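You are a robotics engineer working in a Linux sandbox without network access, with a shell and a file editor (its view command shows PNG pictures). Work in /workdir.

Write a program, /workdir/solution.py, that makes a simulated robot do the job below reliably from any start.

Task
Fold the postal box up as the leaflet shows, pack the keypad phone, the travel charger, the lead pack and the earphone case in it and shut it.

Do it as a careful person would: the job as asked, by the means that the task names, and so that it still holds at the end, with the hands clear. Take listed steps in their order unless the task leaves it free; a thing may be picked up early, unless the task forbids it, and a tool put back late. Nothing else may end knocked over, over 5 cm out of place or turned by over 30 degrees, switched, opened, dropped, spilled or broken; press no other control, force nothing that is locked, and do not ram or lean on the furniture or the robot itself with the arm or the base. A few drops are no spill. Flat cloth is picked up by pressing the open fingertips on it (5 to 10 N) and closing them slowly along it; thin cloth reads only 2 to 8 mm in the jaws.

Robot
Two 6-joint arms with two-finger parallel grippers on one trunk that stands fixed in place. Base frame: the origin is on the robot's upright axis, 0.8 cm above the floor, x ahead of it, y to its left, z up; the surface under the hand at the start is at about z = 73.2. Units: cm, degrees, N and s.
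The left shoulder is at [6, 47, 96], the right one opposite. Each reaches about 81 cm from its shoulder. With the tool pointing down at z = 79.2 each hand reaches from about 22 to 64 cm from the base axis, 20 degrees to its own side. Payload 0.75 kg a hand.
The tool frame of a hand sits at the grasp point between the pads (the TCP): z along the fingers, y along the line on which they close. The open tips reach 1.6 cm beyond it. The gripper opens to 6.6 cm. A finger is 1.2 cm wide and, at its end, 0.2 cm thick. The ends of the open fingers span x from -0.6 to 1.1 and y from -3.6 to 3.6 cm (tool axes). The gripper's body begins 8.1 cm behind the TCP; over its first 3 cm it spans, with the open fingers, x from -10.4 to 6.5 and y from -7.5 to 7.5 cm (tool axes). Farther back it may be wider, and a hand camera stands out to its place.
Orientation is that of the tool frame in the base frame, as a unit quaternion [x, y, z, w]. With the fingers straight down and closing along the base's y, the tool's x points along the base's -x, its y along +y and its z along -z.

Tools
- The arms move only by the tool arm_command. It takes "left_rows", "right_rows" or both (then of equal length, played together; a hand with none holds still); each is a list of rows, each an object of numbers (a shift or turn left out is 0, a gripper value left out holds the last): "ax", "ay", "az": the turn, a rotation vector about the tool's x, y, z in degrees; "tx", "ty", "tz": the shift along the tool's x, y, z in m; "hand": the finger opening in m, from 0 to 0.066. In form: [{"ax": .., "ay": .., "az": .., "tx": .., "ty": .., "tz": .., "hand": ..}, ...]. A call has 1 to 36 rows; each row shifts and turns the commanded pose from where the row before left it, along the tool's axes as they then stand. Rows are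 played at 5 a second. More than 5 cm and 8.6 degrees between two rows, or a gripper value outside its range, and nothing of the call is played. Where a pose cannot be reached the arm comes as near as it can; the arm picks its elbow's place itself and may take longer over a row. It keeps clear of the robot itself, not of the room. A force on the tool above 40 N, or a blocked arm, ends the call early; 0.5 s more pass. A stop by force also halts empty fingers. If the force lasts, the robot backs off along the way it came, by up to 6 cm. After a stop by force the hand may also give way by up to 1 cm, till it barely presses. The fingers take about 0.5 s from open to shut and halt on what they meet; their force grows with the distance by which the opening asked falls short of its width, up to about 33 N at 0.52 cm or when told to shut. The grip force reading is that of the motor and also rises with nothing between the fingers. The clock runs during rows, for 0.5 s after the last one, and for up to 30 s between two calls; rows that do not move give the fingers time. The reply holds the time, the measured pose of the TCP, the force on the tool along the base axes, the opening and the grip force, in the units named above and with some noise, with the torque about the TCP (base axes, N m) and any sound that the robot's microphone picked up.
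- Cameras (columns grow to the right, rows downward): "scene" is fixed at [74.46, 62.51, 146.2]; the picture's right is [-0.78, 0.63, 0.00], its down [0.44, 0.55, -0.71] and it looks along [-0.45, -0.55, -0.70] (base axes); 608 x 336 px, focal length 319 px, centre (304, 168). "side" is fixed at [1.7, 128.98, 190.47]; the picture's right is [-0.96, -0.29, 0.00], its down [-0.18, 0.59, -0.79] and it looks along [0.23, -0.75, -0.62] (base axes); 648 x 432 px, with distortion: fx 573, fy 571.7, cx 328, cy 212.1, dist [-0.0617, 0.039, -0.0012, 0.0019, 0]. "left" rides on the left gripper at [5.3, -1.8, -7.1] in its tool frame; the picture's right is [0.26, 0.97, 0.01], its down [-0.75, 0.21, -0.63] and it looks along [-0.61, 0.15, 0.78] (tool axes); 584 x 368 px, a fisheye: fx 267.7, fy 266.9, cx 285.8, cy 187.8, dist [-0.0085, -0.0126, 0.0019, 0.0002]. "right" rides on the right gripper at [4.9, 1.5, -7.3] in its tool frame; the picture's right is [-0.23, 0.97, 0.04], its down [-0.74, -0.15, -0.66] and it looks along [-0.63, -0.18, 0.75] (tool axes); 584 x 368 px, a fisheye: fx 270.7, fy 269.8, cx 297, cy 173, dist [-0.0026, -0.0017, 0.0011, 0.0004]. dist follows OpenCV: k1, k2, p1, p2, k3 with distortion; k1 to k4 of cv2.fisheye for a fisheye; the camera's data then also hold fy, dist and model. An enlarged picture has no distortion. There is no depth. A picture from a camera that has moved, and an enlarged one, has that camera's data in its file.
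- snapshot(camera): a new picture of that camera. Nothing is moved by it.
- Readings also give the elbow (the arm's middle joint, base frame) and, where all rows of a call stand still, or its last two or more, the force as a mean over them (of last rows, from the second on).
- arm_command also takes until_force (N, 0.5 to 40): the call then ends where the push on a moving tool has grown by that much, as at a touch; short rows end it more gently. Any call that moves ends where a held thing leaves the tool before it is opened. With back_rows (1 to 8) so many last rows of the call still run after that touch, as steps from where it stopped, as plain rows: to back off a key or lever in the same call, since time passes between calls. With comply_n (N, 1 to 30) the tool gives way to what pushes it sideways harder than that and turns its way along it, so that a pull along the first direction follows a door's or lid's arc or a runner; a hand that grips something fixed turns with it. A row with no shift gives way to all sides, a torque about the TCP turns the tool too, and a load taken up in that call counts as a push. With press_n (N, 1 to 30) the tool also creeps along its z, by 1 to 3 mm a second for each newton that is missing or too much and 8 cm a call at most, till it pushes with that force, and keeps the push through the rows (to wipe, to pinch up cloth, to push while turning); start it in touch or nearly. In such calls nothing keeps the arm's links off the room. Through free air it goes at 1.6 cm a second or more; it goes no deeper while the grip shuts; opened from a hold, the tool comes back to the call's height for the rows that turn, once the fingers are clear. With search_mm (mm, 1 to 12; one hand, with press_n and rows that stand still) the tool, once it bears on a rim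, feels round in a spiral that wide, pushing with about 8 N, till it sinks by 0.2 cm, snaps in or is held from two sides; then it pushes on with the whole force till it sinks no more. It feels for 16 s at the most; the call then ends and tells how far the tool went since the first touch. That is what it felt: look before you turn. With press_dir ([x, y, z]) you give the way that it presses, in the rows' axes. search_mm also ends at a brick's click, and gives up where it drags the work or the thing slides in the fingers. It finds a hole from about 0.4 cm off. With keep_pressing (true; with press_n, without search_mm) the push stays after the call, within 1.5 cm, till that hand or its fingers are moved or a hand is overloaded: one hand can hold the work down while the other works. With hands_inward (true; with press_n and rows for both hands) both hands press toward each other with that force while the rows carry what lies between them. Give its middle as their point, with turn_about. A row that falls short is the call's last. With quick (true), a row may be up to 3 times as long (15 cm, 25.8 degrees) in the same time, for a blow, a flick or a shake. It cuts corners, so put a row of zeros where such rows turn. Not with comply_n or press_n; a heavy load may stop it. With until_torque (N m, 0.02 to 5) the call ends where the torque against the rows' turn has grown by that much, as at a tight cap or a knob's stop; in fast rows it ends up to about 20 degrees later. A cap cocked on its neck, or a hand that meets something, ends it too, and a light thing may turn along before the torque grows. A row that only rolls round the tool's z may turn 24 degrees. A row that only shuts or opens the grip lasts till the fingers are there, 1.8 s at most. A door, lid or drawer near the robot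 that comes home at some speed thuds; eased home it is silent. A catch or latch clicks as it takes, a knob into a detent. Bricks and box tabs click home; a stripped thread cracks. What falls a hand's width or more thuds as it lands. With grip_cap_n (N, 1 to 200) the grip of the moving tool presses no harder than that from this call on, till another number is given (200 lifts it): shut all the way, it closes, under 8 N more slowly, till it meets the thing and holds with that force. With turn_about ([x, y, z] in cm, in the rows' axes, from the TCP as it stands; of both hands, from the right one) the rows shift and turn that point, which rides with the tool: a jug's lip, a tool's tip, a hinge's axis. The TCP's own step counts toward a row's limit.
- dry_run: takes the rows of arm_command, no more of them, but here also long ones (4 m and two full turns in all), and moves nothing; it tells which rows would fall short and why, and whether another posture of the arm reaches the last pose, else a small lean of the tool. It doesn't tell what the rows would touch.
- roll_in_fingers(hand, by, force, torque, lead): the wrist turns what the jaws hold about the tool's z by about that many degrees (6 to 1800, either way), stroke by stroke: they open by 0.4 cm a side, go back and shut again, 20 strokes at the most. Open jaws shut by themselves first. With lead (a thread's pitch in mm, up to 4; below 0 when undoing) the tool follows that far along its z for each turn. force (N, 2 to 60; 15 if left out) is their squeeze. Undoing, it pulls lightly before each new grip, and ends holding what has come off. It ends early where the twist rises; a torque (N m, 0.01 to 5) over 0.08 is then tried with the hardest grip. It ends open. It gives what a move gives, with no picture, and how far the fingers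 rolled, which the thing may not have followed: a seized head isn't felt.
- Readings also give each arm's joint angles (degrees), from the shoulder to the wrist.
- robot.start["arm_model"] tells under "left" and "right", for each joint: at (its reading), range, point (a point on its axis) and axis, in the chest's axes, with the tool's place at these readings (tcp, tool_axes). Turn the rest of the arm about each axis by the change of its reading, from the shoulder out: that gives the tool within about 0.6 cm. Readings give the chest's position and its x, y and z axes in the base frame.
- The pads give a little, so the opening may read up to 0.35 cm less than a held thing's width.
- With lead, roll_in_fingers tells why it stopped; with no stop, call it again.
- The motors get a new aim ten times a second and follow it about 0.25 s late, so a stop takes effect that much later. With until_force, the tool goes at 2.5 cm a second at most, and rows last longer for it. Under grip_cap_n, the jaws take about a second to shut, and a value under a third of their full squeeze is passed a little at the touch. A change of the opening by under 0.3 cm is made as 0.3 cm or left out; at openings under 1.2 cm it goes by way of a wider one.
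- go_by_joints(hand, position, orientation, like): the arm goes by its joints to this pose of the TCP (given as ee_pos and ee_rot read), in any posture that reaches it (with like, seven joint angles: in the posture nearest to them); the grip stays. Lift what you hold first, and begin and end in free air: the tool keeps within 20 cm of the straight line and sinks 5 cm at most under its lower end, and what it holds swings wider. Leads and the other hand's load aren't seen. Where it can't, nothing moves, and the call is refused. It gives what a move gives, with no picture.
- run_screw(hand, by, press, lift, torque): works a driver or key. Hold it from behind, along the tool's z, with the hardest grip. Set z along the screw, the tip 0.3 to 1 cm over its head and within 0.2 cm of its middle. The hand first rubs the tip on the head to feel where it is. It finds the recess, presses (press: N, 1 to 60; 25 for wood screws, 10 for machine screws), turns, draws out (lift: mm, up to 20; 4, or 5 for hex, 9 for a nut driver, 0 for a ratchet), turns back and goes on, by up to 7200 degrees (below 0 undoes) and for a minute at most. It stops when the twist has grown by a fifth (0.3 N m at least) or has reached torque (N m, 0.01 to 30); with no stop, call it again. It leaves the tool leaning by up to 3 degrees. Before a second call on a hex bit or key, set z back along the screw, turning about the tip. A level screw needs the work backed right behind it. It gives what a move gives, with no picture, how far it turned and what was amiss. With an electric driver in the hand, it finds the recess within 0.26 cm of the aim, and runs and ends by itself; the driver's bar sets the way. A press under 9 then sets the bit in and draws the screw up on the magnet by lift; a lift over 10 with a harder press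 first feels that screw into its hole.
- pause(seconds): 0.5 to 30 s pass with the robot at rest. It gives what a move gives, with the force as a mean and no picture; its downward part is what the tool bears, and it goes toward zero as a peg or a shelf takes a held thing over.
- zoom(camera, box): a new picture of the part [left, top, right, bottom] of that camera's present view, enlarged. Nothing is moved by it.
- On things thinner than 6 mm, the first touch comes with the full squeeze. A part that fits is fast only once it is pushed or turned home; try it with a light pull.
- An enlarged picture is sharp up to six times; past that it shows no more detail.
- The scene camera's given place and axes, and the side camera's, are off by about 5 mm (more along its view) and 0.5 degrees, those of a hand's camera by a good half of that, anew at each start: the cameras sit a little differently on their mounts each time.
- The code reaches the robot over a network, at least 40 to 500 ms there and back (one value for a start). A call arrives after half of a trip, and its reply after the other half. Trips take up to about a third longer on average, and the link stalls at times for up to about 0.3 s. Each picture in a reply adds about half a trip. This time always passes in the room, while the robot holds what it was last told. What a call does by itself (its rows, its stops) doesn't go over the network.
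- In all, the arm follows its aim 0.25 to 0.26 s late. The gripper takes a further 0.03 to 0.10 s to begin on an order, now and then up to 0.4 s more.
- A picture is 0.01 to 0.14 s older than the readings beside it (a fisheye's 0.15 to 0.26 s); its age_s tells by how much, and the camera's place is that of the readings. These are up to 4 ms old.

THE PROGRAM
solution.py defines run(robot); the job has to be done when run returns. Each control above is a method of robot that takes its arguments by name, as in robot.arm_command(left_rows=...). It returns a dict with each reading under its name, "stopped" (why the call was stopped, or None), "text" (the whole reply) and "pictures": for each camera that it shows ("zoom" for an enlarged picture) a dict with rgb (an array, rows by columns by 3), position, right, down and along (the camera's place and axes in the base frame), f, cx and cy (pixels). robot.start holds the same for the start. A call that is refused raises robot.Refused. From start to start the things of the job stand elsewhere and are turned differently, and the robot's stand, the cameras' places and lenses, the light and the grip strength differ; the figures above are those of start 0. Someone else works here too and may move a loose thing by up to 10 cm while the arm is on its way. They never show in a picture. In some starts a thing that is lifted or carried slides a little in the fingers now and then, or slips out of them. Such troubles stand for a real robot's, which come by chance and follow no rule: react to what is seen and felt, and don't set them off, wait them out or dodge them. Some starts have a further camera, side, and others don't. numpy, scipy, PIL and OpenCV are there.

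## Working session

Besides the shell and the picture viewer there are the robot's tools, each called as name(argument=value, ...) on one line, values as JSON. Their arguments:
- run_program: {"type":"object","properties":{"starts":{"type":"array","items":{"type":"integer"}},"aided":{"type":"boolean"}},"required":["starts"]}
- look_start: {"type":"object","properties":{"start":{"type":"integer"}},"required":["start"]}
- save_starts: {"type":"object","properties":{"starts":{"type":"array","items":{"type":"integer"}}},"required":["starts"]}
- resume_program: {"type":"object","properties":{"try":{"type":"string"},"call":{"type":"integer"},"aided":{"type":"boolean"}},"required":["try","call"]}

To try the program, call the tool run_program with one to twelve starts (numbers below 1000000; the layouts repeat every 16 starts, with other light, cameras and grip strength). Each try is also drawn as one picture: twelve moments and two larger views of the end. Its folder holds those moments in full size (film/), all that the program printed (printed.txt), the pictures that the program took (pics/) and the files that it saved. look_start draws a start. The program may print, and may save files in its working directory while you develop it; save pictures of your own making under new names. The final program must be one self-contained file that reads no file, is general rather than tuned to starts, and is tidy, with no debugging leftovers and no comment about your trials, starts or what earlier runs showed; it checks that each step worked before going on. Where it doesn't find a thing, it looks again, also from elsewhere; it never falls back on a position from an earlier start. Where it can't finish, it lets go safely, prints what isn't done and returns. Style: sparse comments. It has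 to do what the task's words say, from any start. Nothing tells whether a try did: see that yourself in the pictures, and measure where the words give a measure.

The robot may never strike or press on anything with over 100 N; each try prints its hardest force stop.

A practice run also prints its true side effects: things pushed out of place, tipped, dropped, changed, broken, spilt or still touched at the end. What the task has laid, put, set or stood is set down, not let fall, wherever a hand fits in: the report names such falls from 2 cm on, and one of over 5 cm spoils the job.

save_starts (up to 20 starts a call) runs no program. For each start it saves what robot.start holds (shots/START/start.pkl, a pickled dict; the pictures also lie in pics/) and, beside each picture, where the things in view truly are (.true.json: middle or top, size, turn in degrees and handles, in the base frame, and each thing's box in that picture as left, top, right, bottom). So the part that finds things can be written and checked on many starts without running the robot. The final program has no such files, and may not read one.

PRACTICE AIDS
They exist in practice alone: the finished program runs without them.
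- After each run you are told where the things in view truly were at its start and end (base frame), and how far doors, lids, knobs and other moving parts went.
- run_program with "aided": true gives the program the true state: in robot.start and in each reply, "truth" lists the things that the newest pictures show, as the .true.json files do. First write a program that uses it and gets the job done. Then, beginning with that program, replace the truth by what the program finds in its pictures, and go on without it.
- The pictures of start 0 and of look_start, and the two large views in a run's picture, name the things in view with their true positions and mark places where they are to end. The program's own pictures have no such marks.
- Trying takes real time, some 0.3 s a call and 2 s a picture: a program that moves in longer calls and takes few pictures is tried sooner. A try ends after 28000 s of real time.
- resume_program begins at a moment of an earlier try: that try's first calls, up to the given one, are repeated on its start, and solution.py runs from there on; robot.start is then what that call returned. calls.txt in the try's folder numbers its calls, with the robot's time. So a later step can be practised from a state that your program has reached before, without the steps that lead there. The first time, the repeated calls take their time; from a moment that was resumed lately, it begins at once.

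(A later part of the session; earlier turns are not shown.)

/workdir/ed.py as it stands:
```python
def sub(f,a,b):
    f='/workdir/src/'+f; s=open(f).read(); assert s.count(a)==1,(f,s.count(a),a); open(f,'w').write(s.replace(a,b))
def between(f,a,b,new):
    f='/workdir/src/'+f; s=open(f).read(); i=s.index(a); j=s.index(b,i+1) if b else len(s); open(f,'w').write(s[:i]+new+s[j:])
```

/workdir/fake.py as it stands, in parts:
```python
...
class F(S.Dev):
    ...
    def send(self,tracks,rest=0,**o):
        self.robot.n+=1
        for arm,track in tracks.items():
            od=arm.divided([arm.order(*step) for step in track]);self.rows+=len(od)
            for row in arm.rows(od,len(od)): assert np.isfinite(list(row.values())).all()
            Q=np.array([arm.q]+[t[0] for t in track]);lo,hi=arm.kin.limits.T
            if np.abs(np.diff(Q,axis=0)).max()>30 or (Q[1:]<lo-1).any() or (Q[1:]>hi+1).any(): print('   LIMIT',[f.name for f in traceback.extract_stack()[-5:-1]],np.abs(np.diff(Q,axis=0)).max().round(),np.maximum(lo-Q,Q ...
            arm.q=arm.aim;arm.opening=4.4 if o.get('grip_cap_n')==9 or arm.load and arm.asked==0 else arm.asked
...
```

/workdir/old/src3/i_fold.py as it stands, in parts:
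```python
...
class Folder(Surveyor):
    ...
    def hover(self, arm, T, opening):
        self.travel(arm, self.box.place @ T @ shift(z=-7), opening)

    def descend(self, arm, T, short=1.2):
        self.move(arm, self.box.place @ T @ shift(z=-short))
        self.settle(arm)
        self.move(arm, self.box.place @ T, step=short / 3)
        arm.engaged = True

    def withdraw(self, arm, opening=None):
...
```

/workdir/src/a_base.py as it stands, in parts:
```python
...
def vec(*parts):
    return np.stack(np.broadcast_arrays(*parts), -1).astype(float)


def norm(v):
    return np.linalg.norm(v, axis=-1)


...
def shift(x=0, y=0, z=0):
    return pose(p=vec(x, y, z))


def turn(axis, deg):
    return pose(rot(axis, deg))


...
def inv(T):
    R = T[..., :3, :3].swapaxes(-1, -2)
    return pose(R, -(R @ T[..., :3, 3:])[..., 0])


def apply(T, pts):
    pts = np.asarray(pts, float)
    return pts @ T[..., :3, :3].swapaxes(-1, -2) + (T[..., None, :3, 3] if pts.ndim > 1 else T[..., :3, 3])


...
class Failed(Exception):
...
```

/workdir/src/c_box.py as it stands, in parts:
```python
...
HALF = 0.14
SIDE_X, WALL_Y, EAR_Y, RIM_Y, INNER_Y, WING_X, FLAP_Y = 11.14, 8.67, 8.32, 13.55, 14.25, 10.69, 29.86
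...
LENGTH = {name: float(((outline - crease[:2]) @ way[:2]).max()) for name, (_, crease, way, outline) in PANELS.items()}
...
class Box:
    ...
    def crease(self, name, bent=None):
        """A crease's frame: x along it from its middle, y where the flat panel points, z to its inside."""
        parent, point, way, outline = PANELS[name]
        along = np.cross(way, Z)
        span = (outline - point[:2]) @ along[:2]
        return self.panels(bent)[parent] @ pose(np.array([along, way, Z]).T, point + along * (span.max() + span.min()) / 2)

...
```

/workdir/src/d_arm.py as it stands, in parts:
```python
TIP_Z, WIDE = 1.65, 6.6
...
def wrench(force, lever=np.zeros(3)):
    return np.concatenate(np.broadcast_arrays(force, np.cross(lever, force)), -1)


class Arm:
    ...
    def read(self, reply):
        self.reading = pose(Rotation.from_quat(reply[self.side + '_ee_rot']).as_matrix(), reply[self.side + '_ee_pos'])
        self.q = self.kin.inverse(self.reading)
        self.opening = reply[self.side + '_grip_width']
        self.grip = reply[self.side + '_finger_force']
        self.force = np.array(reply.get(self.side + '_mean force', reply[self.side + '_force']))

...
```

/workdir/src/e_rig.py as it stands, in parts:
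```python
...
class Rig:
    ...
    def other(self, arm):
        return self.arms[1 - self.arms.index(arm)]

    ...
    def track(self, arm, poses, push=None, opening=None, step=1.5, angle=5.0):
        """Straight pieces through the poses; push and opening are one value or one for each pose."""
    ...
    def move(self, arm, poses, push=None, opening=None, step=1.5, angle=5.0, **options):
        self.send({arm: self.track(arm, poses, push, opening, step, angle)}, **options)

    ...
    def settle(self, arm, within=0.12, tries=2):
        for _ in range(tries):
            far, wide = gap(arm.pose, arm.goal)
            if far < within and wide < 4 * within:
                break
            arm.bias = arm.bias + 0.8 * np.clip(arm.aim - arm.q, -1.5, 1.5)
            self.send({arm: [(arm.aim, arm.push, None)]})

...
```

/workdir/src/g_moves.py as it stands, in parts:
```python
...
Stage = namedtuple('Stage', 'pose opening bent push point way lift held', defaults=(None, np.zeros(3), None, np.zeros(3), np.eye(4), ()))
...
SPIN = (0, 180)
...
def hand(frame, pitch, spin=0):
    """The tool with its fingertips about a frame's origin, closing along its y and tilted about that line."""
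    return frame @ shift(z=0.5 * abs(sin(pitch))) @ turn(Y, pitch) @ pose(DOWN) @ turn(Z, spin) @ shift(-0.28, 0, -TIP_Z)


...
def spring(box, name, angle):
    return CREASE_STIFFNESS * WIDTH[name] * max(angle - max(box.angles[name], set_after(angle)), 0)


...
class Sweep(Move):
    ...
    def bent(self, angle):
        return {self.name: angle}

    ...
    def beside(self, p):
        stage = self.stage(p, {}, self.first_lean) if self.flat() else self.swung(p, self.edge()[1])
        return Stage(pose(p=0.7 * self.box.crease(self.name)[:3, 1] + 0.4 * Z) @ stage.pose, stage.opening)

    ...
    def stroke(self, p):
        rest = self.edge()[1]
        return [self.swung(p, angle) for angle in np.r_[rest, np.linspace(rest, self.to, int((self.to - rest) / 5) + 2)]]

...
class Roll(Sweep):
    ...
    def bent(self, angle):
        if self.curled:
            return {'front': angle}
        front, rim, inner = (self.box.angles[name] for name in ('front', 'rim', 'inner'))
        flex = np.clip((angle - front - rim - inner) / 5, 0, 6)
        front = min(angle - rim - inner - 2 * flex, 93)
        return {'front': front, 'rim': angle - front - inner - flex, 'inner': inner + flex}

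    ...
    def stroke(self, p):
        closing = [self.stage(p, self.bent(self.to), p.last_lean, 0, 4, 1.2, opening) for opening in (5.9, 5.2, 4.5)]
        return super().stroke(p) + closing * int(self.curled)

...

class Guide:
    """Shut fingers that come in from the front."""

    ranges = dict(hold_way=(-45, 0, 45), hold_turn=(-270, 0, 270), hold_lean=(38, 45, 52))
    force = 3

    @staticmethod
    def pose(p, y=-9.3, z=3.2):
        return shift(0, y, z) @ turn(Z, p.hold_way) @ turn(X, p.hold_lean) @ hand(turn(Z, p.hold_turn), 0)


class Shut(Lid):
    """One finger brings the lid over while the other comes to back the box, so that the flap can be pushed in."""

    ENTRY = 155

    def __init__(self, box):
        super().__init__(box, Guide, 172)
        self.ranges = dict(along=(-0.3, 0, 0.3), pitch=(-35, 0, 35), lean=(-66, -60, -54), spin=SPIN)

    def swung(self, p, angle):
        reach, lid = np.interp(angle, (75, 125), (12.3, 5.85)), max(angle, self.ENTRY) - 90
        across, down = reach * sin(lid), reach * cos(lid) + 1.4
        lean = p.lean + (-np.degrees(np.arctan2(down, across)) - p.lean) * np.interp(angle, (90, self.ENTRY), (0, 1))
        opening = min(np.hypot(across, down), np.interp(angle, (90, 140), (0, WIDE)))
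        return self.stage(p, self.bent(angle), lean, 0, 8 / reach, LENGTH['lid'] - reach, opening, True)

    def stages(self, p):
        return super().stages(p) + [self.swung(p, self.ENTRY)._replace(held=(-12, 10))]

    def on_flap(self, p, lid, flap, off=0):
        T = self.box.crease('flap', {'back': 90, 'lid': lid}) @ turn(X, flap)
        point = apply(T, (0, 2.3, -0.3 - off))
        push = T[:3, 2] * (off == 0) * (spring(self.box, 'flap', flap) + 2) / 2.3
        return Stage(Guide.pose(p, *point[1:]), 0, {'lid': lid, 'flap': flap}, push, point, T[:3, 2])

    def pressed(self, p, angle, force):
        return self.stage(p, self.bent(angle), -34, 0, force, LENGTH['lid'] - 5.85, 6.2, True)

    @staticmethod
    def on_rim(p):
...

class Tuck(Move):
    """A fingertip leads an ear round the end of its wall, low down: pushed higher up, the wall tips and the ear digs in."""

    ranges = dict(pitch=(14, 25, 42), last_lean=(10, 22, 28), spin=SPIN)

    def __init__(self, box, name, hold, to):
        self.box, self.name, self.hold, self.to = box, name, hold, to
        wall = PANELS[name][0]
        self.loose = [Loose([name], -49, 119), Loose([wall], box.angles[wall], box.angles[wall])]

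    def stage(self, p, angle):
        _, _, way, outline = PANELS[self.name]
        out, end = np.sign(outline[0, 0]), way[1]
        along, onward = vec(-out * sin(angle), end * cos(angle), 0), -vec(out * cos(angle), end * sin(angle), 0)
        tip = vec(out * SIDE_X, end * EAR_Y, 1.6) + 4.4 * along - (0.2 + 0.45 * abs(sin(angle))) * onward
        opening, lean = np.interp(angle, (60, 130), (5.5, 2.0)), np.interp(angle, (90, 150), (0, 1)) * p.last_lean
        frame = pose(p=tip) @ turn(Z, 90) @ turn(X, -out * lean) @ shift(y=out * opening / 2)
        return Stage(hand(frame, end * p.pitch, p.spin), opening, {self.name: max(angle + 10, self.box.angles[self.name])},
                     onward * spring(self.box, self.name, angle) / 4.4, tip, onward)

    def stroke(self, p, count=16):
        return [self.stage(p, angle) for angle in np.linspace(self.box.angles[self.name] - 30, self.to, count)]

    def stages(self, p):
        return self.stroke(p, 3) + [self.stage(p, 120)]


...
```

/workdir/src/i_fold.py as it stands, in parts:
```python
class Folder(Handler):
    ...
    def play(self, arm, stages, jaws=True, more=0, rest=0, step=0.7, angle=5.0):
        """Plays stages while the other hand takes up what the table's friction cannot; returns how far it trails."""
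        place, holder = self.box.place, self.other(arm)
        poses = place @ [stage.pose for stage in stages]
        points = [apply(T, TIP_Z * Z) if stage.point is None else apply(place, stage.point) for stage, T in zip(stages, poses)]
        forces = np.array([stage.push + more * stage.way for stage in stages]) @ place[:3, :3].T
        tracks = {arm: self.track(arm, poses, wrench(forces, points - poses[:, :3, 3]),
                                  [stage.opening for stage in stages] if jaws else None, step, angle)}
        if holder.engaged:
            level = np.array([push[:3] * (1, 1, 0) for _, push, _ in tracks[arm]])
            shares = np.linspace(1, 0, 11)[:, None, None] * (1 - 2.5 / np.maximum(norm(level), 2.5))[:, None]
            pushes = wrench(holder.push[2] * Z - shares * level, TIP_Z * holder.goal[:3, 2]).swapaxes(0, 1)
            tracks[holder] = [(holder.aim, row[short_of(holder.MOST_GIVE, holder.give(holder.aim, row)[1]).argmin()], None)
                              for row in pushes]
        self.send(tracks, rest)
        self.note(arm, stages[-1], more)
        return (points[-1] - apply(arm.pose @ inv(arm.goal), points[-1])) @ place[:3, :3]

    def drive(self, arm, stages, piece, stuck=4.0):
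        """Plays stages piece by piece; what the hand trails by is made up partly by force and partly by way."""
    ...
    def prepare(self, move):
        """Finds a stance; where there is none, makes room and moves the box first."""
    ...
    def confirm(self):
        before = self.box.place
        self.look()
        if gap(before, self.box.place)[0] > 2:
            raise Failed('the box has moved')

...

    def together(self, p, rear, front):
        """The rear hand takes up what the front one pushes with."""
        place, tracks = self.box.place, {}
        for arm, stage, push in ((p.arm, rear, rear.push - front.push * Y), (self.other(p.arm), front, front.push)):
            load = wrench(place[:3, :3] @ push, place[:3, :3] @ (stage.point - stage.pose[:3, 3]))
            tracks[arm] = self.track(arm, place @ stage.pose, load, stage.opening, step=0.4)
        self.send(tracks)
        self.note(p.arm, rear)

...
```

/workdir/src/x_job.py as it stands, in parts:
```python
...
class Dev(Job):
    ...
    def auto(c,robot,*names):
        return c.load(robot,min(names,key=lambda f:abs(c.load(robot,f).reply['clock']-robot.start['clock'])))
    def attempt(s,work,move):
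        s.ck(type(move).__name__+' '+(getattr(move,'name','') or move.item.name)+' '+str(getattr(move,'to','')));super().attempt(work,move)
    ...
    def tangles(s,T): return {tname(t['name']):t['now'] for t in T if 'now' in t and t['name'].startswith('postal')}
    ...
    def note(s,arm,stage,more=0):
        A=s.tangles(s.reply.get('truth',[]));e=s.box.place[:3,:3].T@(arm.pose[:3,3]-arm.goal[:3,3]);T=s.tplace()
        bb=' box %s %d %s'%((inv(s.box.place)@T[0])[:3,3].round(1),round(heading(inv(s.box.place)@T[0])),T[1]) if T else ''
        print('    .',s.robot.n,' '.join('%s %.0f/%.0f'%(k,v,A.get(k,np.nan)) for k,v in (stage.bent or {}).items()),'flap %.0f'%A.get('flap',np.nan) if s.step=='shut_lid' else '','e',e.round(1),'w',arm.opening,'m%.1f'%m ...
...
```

```bash
cd /workdir && cp -r src old/src5 && cat ed.py && cat > /tmp/e1.py <<'EOF'
exec(open('/workdir/ed.py').read())
between('g_moves.py','class Guide:','class Tuck(Move):','''class Guide:
    """The hand in front of the box, by the place of its upper fingertip."""

    ranges = dict(hold_pitch=(-45, 0, 45), hold_spin=SPIN)
    force = 3

    @staticmethod
    def pose(p, y=-9.3, z=3.6, lean=38, opening=0):
        return hand(shift(0, y, z) @ turn(X, lean) @ shift(y=-opening / 2), p.hold_pitch, p.hold_spin)


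class Shut(Lid):
    """One hand brings the lid over and holds the back wall upright; the other pinches the flap in and leads it down."""

    def __init__(self, box):
        super().__init__(box, Guide, 90 + max(box.angles['lid'], 62))
        self.ranges = dict(along=(-0.3, 0, 0.3), pitch=(-35, 0, 35), lean=(-68, -62, -57), spin=SPIN)

    def swung(self, p, angle):
        if angle > 120 and self.bent(angle)['back'] > 80:
            return self.behind(p, 5, 2.5, angle)
        # A lid that has been shut before is pushed near its crease, or its wings would come down on the ears.
        share = np.interp(self.box.angles['lid'], (20, 45), (1, 0.4))
        reach = np.interp(angle, (75, 120), (12.3, 5.3))
        return self.stage(p, self.bent(angle), p.lean, 0, 8 / reach, LENGTH['lid'] - share * reach, share * WIDE, True)

    def behind(self, p, forward, down=0, angle=None):
        tip, angle = vec(p.along, WALL_Y + HALF, 3.5), angle or self.to
        frame = pose(p=tip) @ turn(X, p.lean - (39 + p.lean) * (angle - 120) / 32) @ shift(y=-WIDE / 2)
        return Stage(hand(frame, p.pitch, p.spin), WIDE, self.bent(angle), vec(0, -forward, -down), tip, -Z)

    @staticmethod
    def before(p, force):
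        return Stage(Guide.pose(p, -8.94), 0, {}, force * Y, vec(0, -8.8, 3.6))

    def pinch(self, p, lid, flap, reach=3.0, down=1.5):
        """The upper fingertip is on the lid, the lower one on the flap."""
        top = self.box.crease('flap', {'back': 90, 'lid': lid})
        face = top @ turn(X, flap)
        upper, lower = apply(top, (0, -3.2, -HALF)), apply(face, (0, reach, -HALF))
        span, push = upper - lower, down * top[:3, 2] + spring(self.box, 'flap', flap) / 2.4 * face[:3, 2]
        return Stage(Guide.pose(p, *upper[1:], np.degrees(np.arctan2(span[2], span[1])), norm(span)), norm(span),
                     {'back': 90, 'lid': lid, 'flap': flap}, push, (upper + lower) / 2)

    def stages(self, p):
        return super().stages(p) + [self.behind(p, 5)._replace(held=held) for held in ((-6.5, 13, 0), (-9, 11, 35))]


''')
between('i_fold.py','    def together(self',None,'''    def together(self, places, *stages):
        """Plays a stage for each hand, by where that hand takes the box to be; returns how far each trails."""
        tracks, points = {}, {}
        for (arm, place), stage in zip(places.items(), stages):
            T, points[arm] = place @ stage.pose, apply(place, stage.point)
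            tracks[arm] = self.track(arm, T, wrench(place[:3, :3] @ stage.push, points[arm] - T[:3, 3]), stage.opening, 0.4)
        self.send(tracks)
        self.note(arm, stages[1])
        return {arm: self.trailing(arm, point) for arm, point in points.items()}

    def shut(self, move):
        p = self.prepare(move)
        rear, front = p.arm, self.other(p.arm)
        self.hover(front, Guide.pose(p), 0)
        self.hover(rear, *move.beside(p)[:2])
        self.confirm()
        self.descend(front, Guide.pose(p))
        self.descend(rear, move.beside(p).pose)
        if self.drive(rear, move.stroke(p), 4)[2] < -1:
            raise Failed('the wings do not go in')
        self.box.angles.update(move.bent(move.to))
        # Squeezed between them, the box tells the hands how far apart they truly are.
        misses = self.together(dict.fromkeys((rear, front), self.box.place), move.behind(p, 5, 2), move.before(p, 4.5))
        places = {arm: self.box.place @ shift(y=-miss[1]) for arm, miss in misses.items()}
        self.together(places, move.behind(p, 0.5, 1.5), move.before(p, 0))
        self.withdraw(front)
        astride = move.pinch(p, max(self.box.angles['lid'], 71), 40)
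        self.hover(front, *astride[:2])
        self.descend(front, inv(self.box.place) @ places[front] @ astride.pose, 3)
        self.lead_flap(move, p, places)

    def lead_flap(self, move, p, places):
        def pinch(*how):
            stage = move.pinch(p, *how)
            return self.together(places, move.behind(p, max(stage.push[1], 0) + 0.8), stage)[self.other(p.arm)]

        for flap in (65, 82, 95):
            pinch(71, flap)
        for flap in (107, 115, 123):
            pinch(71, flap)
            for arm in 2 * list(places):
                self.settle(arm, tries=1)
            if pinch(80, flap)[2] > -0.75:
                break
        else:
            raise Failed('the flap does not go in')
        for how in ((83, 70, 1.5, 2), (87, 20, 1.5, 3), (91, -30, 1.5, 6), (89, -30, 1.5, 0)):
            pinch(*how)
        self.box.angles.update(back=88, lid=92, flap=88)
''')
sub('i_fold.py','''        return (points[-1] - apply(arm.pose @ inv(arm.goal), points[-1])) @ place[:3, :3]
''','''        return self.trailing(arm, points[-1])

    def trailing(self, arm, point):
        return (point - apply(arm.pose @ inv(arm.goal), point)) @ self.box.place[:3, :3]
''')
EOF
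python3 /tmp/e1.py && cat > /tmp/r.py <<'EOF'
def main(robot): Dev.auto(robot,'083_start39/944','083_start32/1116','083_start36/1192').once()
EOF
cat >> src/x_job.py <<'EOF'
def _once(s):
    s.attempt(s.shut,Shut(s.box));r=s.robot.pause(seconds=10);print('END',s.tangles(s.robot.snapshot(camera='scene').get('truth',[])))
Dev.once=_once
EOF
bash mk.sh /tmp/r.py; cat lib.py fake.py | head -150; cat src/h_x_survey.py | sed -n 1,200p
```

```text
def sub(f,a,b):
    f='/workdir/src/'+f; s=open(f).read(); assert s.count(a)==1,(f,s.count(a),a); open(f,'w').write(s.replace(a,b))
def between(f,a,b,new):
    f='/workdir/src/'+f; s=open(f).read(); i=s.index(a); j=s.index(b,i+1) if b else len(s); open(f,'w').write(s[:i]+new+s[j:])
import glob,json,pickle,sys,time,os
for _f in sorted(glob.glob('/workdir/src/[a-w]_*.py'))+['/workdir/src/x_dev.py','/workdir/src/x_job.py']: exec(compile(open(_f).read(),_f,'exec'))
np.set_printoptions(precision=2,suppress=True,linewidth=200)
STARTS=sorted(int(d.split('/')[-1]) for d in glob.glob('/workdir/shots/*'))
def start(s): return pickle.load(open(f'/workdir/shots/{s}/start.pkl','rb'))
def truth(s):
    D={}
    for f in glob.glob(f'/workdir/shots/{s}/pics/000_*.true.json'):
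        T=json.load(open(f));D.update({t['name']:t for t in (T if isinstance(T,list) else T['things'])})
    return D
def sheet(ims,cols,out='/tmp/o.png',scale=1):
    H=max(i.shape[0] for i in ims);W=max(i.shape[1] for i in ims);M=np.zeros((H*-(-len(ims)//cols),W*cols,3),np.uint8)
    for k,i in enumerate(ims):
        i=np.clip(i,0,255).astype(np.uint8);i=i if i.ndim==3 else i[...,None]
        M[H*(k//cols):H*(k//cols)+i.shape[0],W*(k%cols):W*(k%cols)+i.shape[1]]=i
    cv2.imwrite(out,cv2.resize(M,None,fx=scale,fy=scale,interpolation=cv2.INTER_AREA if scale<1 else cv2.INTER_NEAREST)[...,::-1])
def overlay(J,S,reach=.3):
    ims=[]
    for s in S:
        im=np.clip(s.colour*1.3,0,255).astype(np.uint8);im[s.open<.5]//=2
        for m in J.matches([s],reach):
            for p,f in zip(m.px,m.found): cv2.circle(im,tuple(np.int32(p*16)),12,(0,255,0) if f else (255,0,0),-1,cv2.LINE_AA,4)
        ims.append(im)
    return ims
class _R:
    class Refused(Exception): pass
_LOGS={}
def log(run):
    if run not in _LOGS: _LOGS[run]={n:(name,kw,r) for name,kw,r,n in pickle.load(open(f'/workdir/runs/{run}/log.pkl','rb'))}
    return _LOGS[run]
def looks(run): return sorted(int(f.split('look')[-1][:-3]) for f in glob.glob(f'/workdir/runs/{run}/look*.ck'))
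def picfile(run,n):
    L=log(run);ns=[k for k in L if k and L[k][2]['pictures']]
    fs=sorted((f for f in glob.glob(f'/workdir/runs/{run}/pics/*.png')),key=lambda f:int(f.split('/')[-1].split('_')[0]))
    return fs[len(fs)-len(ns)+ns.index(n)]
def sight(J,run,n):
    name,kw,r=log(run)[n];k,pic=list(r['pictures'].items())[0]
    pic=dict(pic,rgb=cv2.imread(picfile(run,n))[...,::-1])
    J.robot.truth.update({t['name']:t for t in r.get('truth',[])});J.robot.n=n
    return Sight(pic,{c.side:c for c in J.stands+J.arms}[kw['camera']],J.arms)
def relook(run,n,extra=0,name='look'):
    r=_R();J=Dev.load(r,f'{run}/{name}{n}');L=log(run);r.truth={t['name']:t for t in L[n][2].get('truth',[])};S=[]
    while n+1 in L:
        n+=1
        if L[n][0] in('zoom','snapshot'): S.append(sight(J,run,n))
        elif extra and L[n+1][0]=='snapshot':
            extra-=1
            for a in J.arms: a.read(L[n][2])
        else: break
    return J,S
def trueangles(J): return {k:v for k,v in J.tangles(J.robot.truth.values()).items()}
def crop(s,im,pt,r,size=400):
    c=s.pixels(pt);h=r*s.f[0]/norm(pt-s.T[:3,3]);k=size/2/h
    return cv2.warpAffine(im,np.array([[k,0,size/2-k*c[0]],[0,k,size/2-k*c[1]]]),(size,size),flags=cv2.INTER_CUBIC)
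# offline planning test: python fake.py START...  (ideal arms, no contacts, no pictures)
import os;os.environ['OMP_NUM_THREADS']=os.environ['OPENBLAS_NUM_THREADS']='1'
import sys,pickle,os,numpy as np,traceback,time,json,glob
os.makedirs('/tmp/fk',exist_ok=True);os.chdir('/tmp/fk')
sys.path.insert(0,'/workdir');import solution as S
exec(open('/workdir/old/x_world.py').read(),S.__dict__)
class Fake:
    class Refused(Exception): pass
    def __init__(s,st): s.start=pickle.load(open(f'/workdir/shots/{st}/start.pkl','rb'));s.n=0;s.truth={};s.st=st
class F(S.Dev):
    rows=0
    def send(self,tracks,rest=0,**o):
        self.robot.n+=1
        for arm,track in tracks.items():
            od=arm.divided([arm.order(*step) for step in track]);self.rows+=len(od)
            for row in arm.rows(od,len(od)): assert np.isfinite(list(row.values())).all()
            Q=np.array([arm.q]+[t[0] for t in track]);lo,hi=arm.kin.limits.T
            if np.abs(np.diff(Q,axis=0)).max()>30 or (Q[1:]<lo-1).any() or (Q[1:]>hi+1).any(): print('   LIMIT',[f.name for f in traceback.extract_stack()[-5:-1]],np.abs(np.diff(Q,axis=0)).max().round(),np.maximum(lo-Q,Q-hi).max(0).clip(0).round())
            arm.q=arm.aim;arm.opening=4.4 if o.get('grip_cap_n')==9 or arm.load and arm.asked==0 else arm.asked
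    def dump(s,n): pass
    def look(s,loose=None):
        for k in [n for g in loose or () for n in g.names]:
            s.box.angles[k]=max(s.box.angles[k],S.set_after(s.lastbent.get(k,0))+(3 if k[:4] in('wing','side') else 0),63*(loose[0].low==83))
    def note(s,arm,stage,more=0):
        for k,v in (stage.bent or {}).items(): s.lastbent[k]=max(s.lastbent.get(k,0),v)
        s.heard='click'
    def overview(s): return []
    def snap(s,c): return None
    def find_item(s,n,*x): return True
    def locate(s,n): return s.items[n]
    def survey(s):
        s.lastbent={};S.world(s,s.robot.st);a,b=s.top[:2];d=S.unit(b-a);m=a+d*(0-a[1])/d[1];n=np.array([-d[1],d[0]]);s.top=np.array([m-d*58,m+d*58,m+d*58+n*70,m-d*58+n*70])
        for f in glob.glob(f'/workdir/shots/{s.robot.st}/pics/000_*.true.json'):
            T=json.load(open(f))
            for t in T if isinstance(T,list) else T['things']:
                if t['name'] in S.ITEMS: s.items[t['name']]=S.Item(t['name'],S.shift(*t['centre'][:2],s.table)@S.turn(S.Z,t['yaw']+90),[t['size'][i] for i in (1,0,2)])
        r=Fake(s.robot.st);K=S.Job(r);V=[S.Sight(r.start['pictures'][c.side],c,K.arms) for c in K.stands+K.arms];K.find_blank(V);K.find_leaflet(V);K.find_top(V);s.top,s.walls=K.top,K.walls
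        for a in s.arms: s.park(a)
for st in sys.argv[1:]:
    t0=time.time();print('=====',st);J=F(Fake(int(st)))
    try: J.go()
    except Exception: traceback.print_exc(limit=-3,file=sys.stdout)
    print('END',st,J.step,'cpu %.0f'%(time.time()-t0),'calls',J.robot.n,'rows',J.rows,flush=True)


TENT_WIDTH, TENT_DEPTH, TENT_HEIGHT = 42.4, 19.3, 26.5


class Surveyor(Watcher):
    """Gets to know the table, and uses the flat blank as a target for measuring the arms' and cameras' errors."""

    def balance(self, sights, pts, tint, ranks):
        """Takes the colour cast out of each camera by the darker or the brighter of these points."""
        for camera in {sight.camera for sight in sights}:
            seen = np.vstack([sample(sight.rgb, sight.pixels(pts))[sight.sees(pts, [PLATFORM])]
                              for sight in sights if sight.camera is camera])
            if len(seen) > 40:
                low, high = np.percentile(seen.sum(1), ranks)
                gains = tint / (np.median(seen[(seen.sum(1) >= low) & (seen.sum(1) <= high)], 0) + 1)
                camera.gains = gains / gains.mean()
        for sight in sights:
            sight.develop()

    def calibrate(self, sights, reaches):
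        self.fit(sights, {'place': np.array([5, 5, 2, 10]), **{sight.camera: sight.camera.SPREAD for sight in sights}}, reaches)
        self.table = self.box.place[2, 3] - HALF
        return self.agreement(sights)

    def find_blank(self, sights):
        def attempt(place):
            self.box.place = place
            for sight in sights:
                sight.camera.errors = 0 * sight.camera.SPREAD
            self.balance(sights, apply(place, FACES.point), CARD_TINT, (40, 85))
            return self.calibrate(sights, (4, 4, 3, 2, 1.5, 1, 0.6, 0.4))

        self.box = Box(shift(42, 0, self.table))
        self.balance(sights, block(np.arange(28, 62, 2), np.arange(-48, 49, 2), [self.table]), np.array([0.97, 1, 1.03]), (10, 40))
        return attempt(max(self.guesses(sights, 25, [(yaw - 50, yaw, yaw + 50) for yaw in range(0, 360, 90)]), key=attempt))

    def find_leaflet(self, sights):
        """The leaflet is a white tent that stands on the dark mat."""
        across = np.linspace(-0.48, 0.48, 15) * TENT_WIDTH
        face = np.array([(t * TENT_DEPTH / 2, y, t * TENT_HEIGHT) for t in (0.03, 0.1, 0.3, 0.6) for y in across])
        around = np.vstack([block((-1, -3), across, [0]), block((0, 2, 4), np.r_[across[[0, -1]] * 1.1, across[[0, -1]] * 1.2], [0])])
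        masks = [sight.softened(2 * sight.pale + sight.card - 1, 0.7, (60, 0, self.table)) for sight in sights]

        def place(p):
            return shift(p.x, p.y, self.table) @ turn(Z, p.yaw)

        def cost(p):
            return sum(sign * sample(mask, sight.pixels(apply(place(p), pts))).sum(1)
                       for sight, mask in zip(sights, masks) for sign, pts in ((-1, face), (1.5, around)))

        foot = place(min((self.search(cost, dict(x=(45, 62, 85), y=(-30, 0, 30), yaw=(-40, 0, 40))) for _ in range(3)), key=lambda p: p.score))
        self.fixtures = [prism(rectangle(inset, TENT_DEPTH - inset, -TENT_WIDTH / 2, TENT_WIDTH / 2), -1, top * TENT_HEIGHT) @ inv(foot)
                         for inset, top in ((0, 0.3), (2.9, 0.63), (6, 1))]

    def plan_view(self, sights, masks):
        """For each square centimetre of the table's plane, the share of the pictures in which a mask holds."""
        grid = block(np.arange(110), np.arange(-80, 80), [self.table])
        seen = np.array([sight.sees(grid, self.fixtures + [PLATFORM]) for sight in sights])
        marked = np.array([sample(mask, sight.pixels(grid)) for sight, mask in zip(sights, masks)])
        return grid, np.float32((marked * seen).sum(0) / (seen.sum(0) + 0.1))

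    def find_top(self, sights):
        """The table has a wooden rim round its mat, and the room's wall at its right end."""
        grid, wood = self.plan_view(sights, [sight.card for sight in sights])
        wood = cv2.GaussianBlur((wood * (distance(self.box.solids(None, self.box.place), grid) > 1)).reshape(110, -1).T, (0, 0), 1.5)
        along = np.linspace(-0.48, 0.48, 40)
        ring = np.vstack([block((-0.5, 0.5), along, [0]), block(along[::2], (-0.5, 0.5), [0])])

        def line(p, ring, margin):
            return apply(shift(p.x, p.y) @ turn(Z, p.yaw), ring * vec(p.depth + margin, p.width + margin, 0)[..., None, :])[..., :2]

        def cost(p):
            return (sample(wood, line(p, ring, -11) - grid[0, :2]) - sample(wood, line(p, ring, -2) - grid[0, :2])).sum(1)

        ranges = dict(x=(40, 58, 75), y=(-20, 0, 20), yaw=(-25, 0, 25), depth=(62, 70, 78), width=(108, 120, 132))
        best = min((self.search(cost, ranges, 50) for _ in range(4)), key=lambda p: p.score)
        self.top = line(best, vec(*rectangle(-0.5, 0.5, -0.5, 0.5).T, 0), 0)
        self.walls = [prism(line(best, vec(*rectangle(-2, 2, -2, -0.5).T, 0), 0), 0, 300)]

    def find_item(self, name, sights, on_edge=False):
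        """Notes the thing where most of these pictures agree that it lies."""
        others = self.things(self.items.get(name))
        found = [(weight, item) for sight in sights for weight, item in sight.spot(name, on_edge, self.table, self.top, self.scenery())
                 if name != 'travel charger' or distance(others, item.place[:3, 3]) > 0]

        def support(entry):
            return entry[0] + sum(weight for weight, item in found if gap(item.place, entry[1].place)[0] < 1.5)

        if found:
            self.items[name] = max(found, key=support)[1]
        return bool(found)

    def find_clutter(self, sights):
        grid, taken = self.plan_view(sights, [sight.card + sight.pale for sight in sights])
        known = self.fixtures + self.things() + self.box.solids(None, self.box.place)
        for hull in clumps(grid[(taken > 0.7) & (distance(known, grid) > 4) & (outside_by(self.top, grid) < -4), :2], 1):
            place, length, width = enclosing(hull, self.table)
            if width > 3:
                self.fixtures.append(prism(rectangle(-length, length, -width, width) / 2, -1, 12) @ inv(place))

    def viewpoints(self, arm, target, near, far, slant=52, count=1000):
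        """Free poses, as joint angles, from which the hand's camera has the target just beyond the fingers."""
        draw = self.random.uniform
        R = rot(Z, draw(-180, 180, count)) @ rot(X, slant * draw(0, 1, count) ** 0.7) @ rot(Z, draw(-180, 180, count)) @ DOWN
        T = pose(R, target + draw(-3, 3, (count, 3)) * (1, 1, 0)) @ shift(z=-draw(near, far, count)) @ turn(X, draw(-24, -8, count)) @ inv(arm.camera)
        cost, q = self.hand_cost(arm, T, WIDE, self.box.solids(None, self.box.place), room=4)
        other, balls = self.other(arm), arm.balls(q, WIDE)
        cost += self.crowding(balls, other.balls(other.aim, other.opening)) + short_of(-T[:, 2, 2], 0.45)
        cost += short_of(distance(self.fixtures + [PLATFORM], balls[0][:, :-7]) - balls[1][:-7], 3).max(1)
        return q[cost == 0]

    def look_from(self, arm, q):
        with suppress(Failed):
            self.travel(arm, arm.true_pose(q), WIDE, rest=2)
        return self.snap(arm)

    def tour(self, arm, count=12):
        """Pictures of the blank with the joints in as many different positions as may be."""
        options = self.viewpoints(arm, apply(self.box.place, 7.5 * Y) + 8 * arm.sign * Y, 24, 36)
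        chosen, sights = [arm.aim], []
        for _ in range(count):
            chosen.append(options[norm((options[:, None] - chosen) / options.std(0)).min(1).argmax()])
        while len(chosen) > 1:
            chosen = sorted(chosen[1:], key=lambda q: gap(arm.goal, arm.true_pose(q))[1] + np.abs(q - arm.aim).max())
            sights.append(self.look_from(arm, chosen[0]))
        self.park(arm)
        return sights

    def peek(self, pts, near, far, slant=52):
        """A picture by a free hand, from where the fewest of these points are hidden."""
        def hidden(option):
            arm, q = option
            sights[arm].T = arm.camera_pose(q)
            return 0.001 * np.abs(q - arm.aim).max() - sights[arm].sees(pts, hiding).mean()

        sights, hiding = {arm: Sight(arm.picture, arm, self.arms, WIDE) for arm in self.arms if not arm.engaged}, self.scenery()
        options = [(arm, q) for arm in sights for q in self.viewpoints(arm, pts.mean(0), near, far, slant)[:15]]
        return [self.look_from(*min(options, key=hidden))] if options else []

    def overview(self):
        return [self.snap(camera) for camera in self.stands + self.arms]

    def close_ups(self):
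        corners = apply(self.box.place, self.box.corners())
        return [self.enlarge(stand, np.vstack([corners, corners + 5 * Z])) for stand in self.stands]

    def survey(self):
        sights = [Sight(self.robot.start['pictures'][camera.side], camera, self.arms) for camera in self.stands + self.arms]
        for _ in range(3):
            self.find_blank(sights)
            self.find_leaflet(sights)
            self.find_top(sights)
            for arm in self.arms:
                self.park(arm)
            first = self.close_ups() + self.overview()
            self.find_blank(first)
            toured = [sight for arm in self.arms for sight in self.tour(arm)]
            sights = self.overview()
            self.balance(first + toured + sights, apply(self.box.place, FACES.point), CARD_TINT, (40, 85))
            self.calibrate(first + toured + sights, (2.5, 2, 1.5, 1, 0.6, 0.4, 0.25))
            if min(map(self.agreement, (first, toured, sights))) > 0.65:
                break
        else:
            raise Failed('the blank is not to be found')
        self.find_top(toured + sights)
        for name in ITEMS:
            if not self.find_item(name, toured + sights):
                self.locate(name)
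        self.find_clutter(toured + sights)

    def look(self, loose=()):
        sights = self.close_ups() + [self.snap(arm) for arm in self.arms]
        wanted = EDGES.panel == list(PANELS).index(loose[0].names[0] if loose else 'front')
        for _ in range(3):
            if self.measure(sights, loose):
                return
            frames = (self.box.place @ stacked(self.box.panels()))[EDGES.panel[wanted]]
            sights += self.peek(carried(frames, EDGES.point[wanted]), 18, 30) or self.overview()
        if self.agreement(sights) < 0.4:
            raise Failed('the box does not look as it should')

    def locate(self, name):
        """Looks at a thing from close above, and all over the table where it is not there."""
        def found(sights):
            return self.find_item(name, sights) or attempt > 2 and self.find_item(name, sights, True)

        for attempt in range(10):
            if name in self.items and found(self.peek(self.items[name].corners(1), 20, 29, 20 + 4 * attempt)):
                return self.items[name]
            if attempt == 1:
                for arm in self.arms:
                    self.park(arm)
            if not found(self.overview()) and attempt:
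                found(self.peek(block((35, 55), np.add((-8, 8), (35, -35, 12, -12)[attempt % 4]), [self.table]), 28, 38))
        raise Failed(f'the {name} is not to be found')
```

resume_program(try="083_start39", call=944, aided=true)

```text
start 39: the program ran to its end; ended at 1974 s after 50 calls; force stops 0; side effects: none; picture: runs/084_start39/film.png
truly, at the start (base frame, cm): postal box middle [40.8, -4.3, 74.8], turned 177.0 degrees; keypad phone middle [38.4, 22.9, 75.4], turned -122.0 degrees; postal box inside top [40.8, -4.5, 74.9], turned 177.0 degrees; travel charger middle [61.0, 7.6, 75.7], turned 135.0 degrees; lead pack middle [33.0, -45.4, 75.6], turned -12.0 degrees; earphone case middle [49.0, -43.4, 75.6], turned 149.0 degrees; postal box right front ear middle [27.8, 7.7, 74.8], turned to -0.0 degrees (shut 90.0, open 0.0); postal box front wall middle [41.4, 6.8, 74.8], turned to -0.0 degrees (shut 90.0, open 0.0); postal box wall top middle [41.6, 9.6, 74.8], turned to -0.0 degrees (shut 90.0, open 0.0); postal box inner wall middle [41.7, 12.3, 74.8], turned to -0.0 degrees (shut 90.0, open 0.0); postal box lid middle [39.5, -26.0, 74.8], turned to 0.0 degrees (shut 90.0, open 0.0); postal box lid flap middle [39.0, -36.2, 74.8], turned to 0.0 degrees (shut 90.0, open 0.0); postal box right lid wing middle [26.9, -25.6, 74.8], turned to 0.0 degrees (shut 90.0, open 0.0); postal box right side middle [27.2, -3.6, 74.8], turned to 0.0 degrees (shut 90.0, open 0.0); postal box back wall middle [40.2, -15.4, 74.8], turned to -0.0 degrees (shut 90.0, open 0.0); postal box right back ear middle [26.6, -14.6, 74.8], turned to 0.0 degrees (shut 90.0, open 0.0)
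truly, at the end (base frame, cm): postal box middle [45.5, -6.9, 74.8], turned 171.0 degrees; keypad phone middle [48.9, -11.8, 75.7], turned 83.0 degrees; postal box inside top [45.5, -7.1, 74.9], turned 171.0 degrees; travel charger middle [40.8, -2.7, 76.0], turned 81.0 degrees; lead pack middle [49.4, -4.8, 75.9], turned -98.0 degrees; earphone case middle [38.9, -9.5, 75.9], turned -8.0 degrees; postal box wall top middle [46.8, 1.3, 79.7], turned to 80.1 degrees (shut 90.0, open 0.0); postal box lid middle [45.4, -7.6, 79.3], turned to 94.7 degrees (shut 90.0, open 0.0); postal box inner wall middle [46.7, 1.0, 77.4], turned to 99.0 degrees (shut 90.0, open 0.0); postal box lid flap middle [46.6, 0.5, 77.0], turned to 85.0 degrees (shut 90.0, open 0.0); postal box front wall middle [46.8, 1.7, 77.2], turned to 89.5 degrees (shut 90.0, open 0.0); postal box back wall middle [44.2, -15.6, 77.2], turned to 87.6 degrees (shut 90.0, open 0.0); postal box right front ear middle [38.6, 2.6, 77.2], turned to 89.6 degrees (shut 90.0, open 0.0); postal box left back ear middle [52.5, -16.4, 77.2], turned to 89.5 degrees (shut 90.0, open 0.0); postal box right lid wing middle [34.9, -5.8, 77.4], turned to 91.8 degrees (shut 90.0, open 0.0); postal box right side middle [34.5, -5.2, 77.2], turned to 89.6 degrees (shut 90.0, open 0.0)
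truly, parts that move: postal box right front ear turns from 90 (shut) to 0 (open) degrees: -0 at the start, -78.2 to 166.5 on the way, 89.6 at the end; postal box front wall turns from 90 (shut) to 0 (open) degrees: -0 at the start, -0 to 90.9 on the way, 89.5 at the end; postal box wall top turns from 90 (shut) to 0 (open) degrees: -0 at the start, -1.5 to 98.8 on the way, 80.1 at the end; postal box inner wall turns from 90 (shut) to 0 (open) degrees: -0 at the start, -1.1 to 110.7 on the way, 99 at the end; postal box lid turns from 90 (shut) to 0 (open) degrees: 0 at the start, -0.4 to 94.7 on the way, 94.7 at the end; postal box lid flap turns from 90 (shut) to 0 (open) degrees: 0 at the start, 0 to 127.8 on the way, 85 at the end; postal box right lid wing turns from 90 (shut) to 0 (open) degrees: 0 at the start, 0 to 172 on the way, 91.8 at the end; postal box right side turns from 90 (shut) to 0 (open) degrees: 0 at the start, 0 to 160.9 on the way, 89.6 at the end
```

```bash
cd /workdir && cat runs/084_start39/dev.txt | cut -c1-190
```

```text
CK 944 Shut back 152 t=1868
 plan along=-0.0 pitch=0.6 lean=-62.0 spin=180.0 hpitch=18.9 hspin=180.0 fault=0.0 score=0.0 right
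  look 950 [45.4 -7.8] 172.0 d0.08 ag0.89  inner=95/99!
    . 959 back 43/nan lid 11/10 flap 67 e [-0.1  0.2  0. ] w 6.58 m0.0  box [ 0.1 -0.1  0. ] 0 0 
    . 960 back 63/61 lid 11/14 flap 67 e [-0.2  0.2 -0. ] w 6.58 m0.3  box [ 0.1 -0.1  0. ] 0 0 
    . 961 back 82/78 lid 11/17 flap 67 e [-0.1  0.1 -0. ] w 6.55 m0.7  box [ 0.1 -0.1  0. ] 0 0 
    . 962 back 90/90 lid 23/21 flap nan e [-0.1  0.2 -0.1] w 6.58 m0.9  box [ 0.1 -0.1  0. ] 0 0 
    . 963 back 90/90 lid 42/46 flap 67 e [ 0.3 -0.2 -0.3] w 6.55 m1.2  box [ 0.2 -0.3  0. ] -1 0 
    . 964 back 90/90 lid 62/62 flap 67 e [ 0.3 -0.3 -0.2] w 6.58 m0.4  box [ 0.2 -0.3  0. ] -1 0 
    . 965  flap 67 e [ 0.  -0.1  0.1] w 0.0 m0.0  box [ 0.2 -0.3  0. ] -1 0 
    . 966  flap 67 e [ 0.  -0.1 -0. ] w 0.0 m0.0  box [ 0.2 -0.3  0. ] -1 0 
    . 973 back 90/90 lid 71/70 flap 65/67 flap 67 e [-0.  -0.2  0.3] w 5.45 m0.0  box [ 0.1 -0.4  0. ] 0 0 
    . 974 back 90/90 lid 71/72 flap 82/76 flap 76 e [ 0.  -0.3  0.3] w 4.84 m0.0  box [ 0.1 -0.4  0. ] 0 0 
    . 975 back 90/89 lid 71/72 flap 95/90 flap 90 e [ 0.1 -0.2  0.3] w 4.38 m0.0  box [ 0.2 -0.3  0. ] -1 0 
    . 976 back 90/88 lid 71/72 flap 107/113 flap 113 e [0.3 0.1 0.5] w 3.77 m0.0  box [ 0.3 -0.5  0. ] 0 0 
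    . 981 back 90/86 lid 80/82 flap 107/118 flap 118 e [-0.   0.5  0.5] w 3.74 m0.0  box [ 0.3 -0.7  0. ] -1 0 
    . 982 back 90/88 lid 83/84 flap 70/93 flap 93 e [-0.2 -0.1  0.1] w 3.97 m0.0  box [ 0.2 -0.6  0. ] -1 0 
    . 983 back 90/88 lid 87/90 flap 20/89 flap 89 e [-0.3 -0.3 -0.2] w 4.67 m0.0  box [ 0.2 -0.6  0. ] -1 0 
    . 984 back 90/88 lid 91/95 flap -30/85 flap 85 e [-0.1 -0.2 -0.3] w 4.38 m0.0  box [ 0.2 -0.6  0. ] -1 0 
  TEXT 985 left hand   row 3 (row 3: joint 2 at its end (1 is at the shoulder); short by 2.9 cm and 3.0 degrees)
    . 985 back 90/88 lid 89/95 flap -30/85 flap 85 e [-0.8  0.3  2.3] w 4.38 m0.0  box [ 0.2 -0.6  0. ] -1 0 
  look 992 [45.3 -7.3] 171.0 d0.11 ag0.91  back=88/88 lid=90/95! back ear-=85/90!
END {'rim': 80.1, 'lid': 94.7, 'inner': 99.0, 'flap': 85.0, 'front': 89.5, 'back': 87.6, 'front ear+': 89.6, 'back ear-': 89.5, 'wing+': 91.8, 'side+': 89.6}
```

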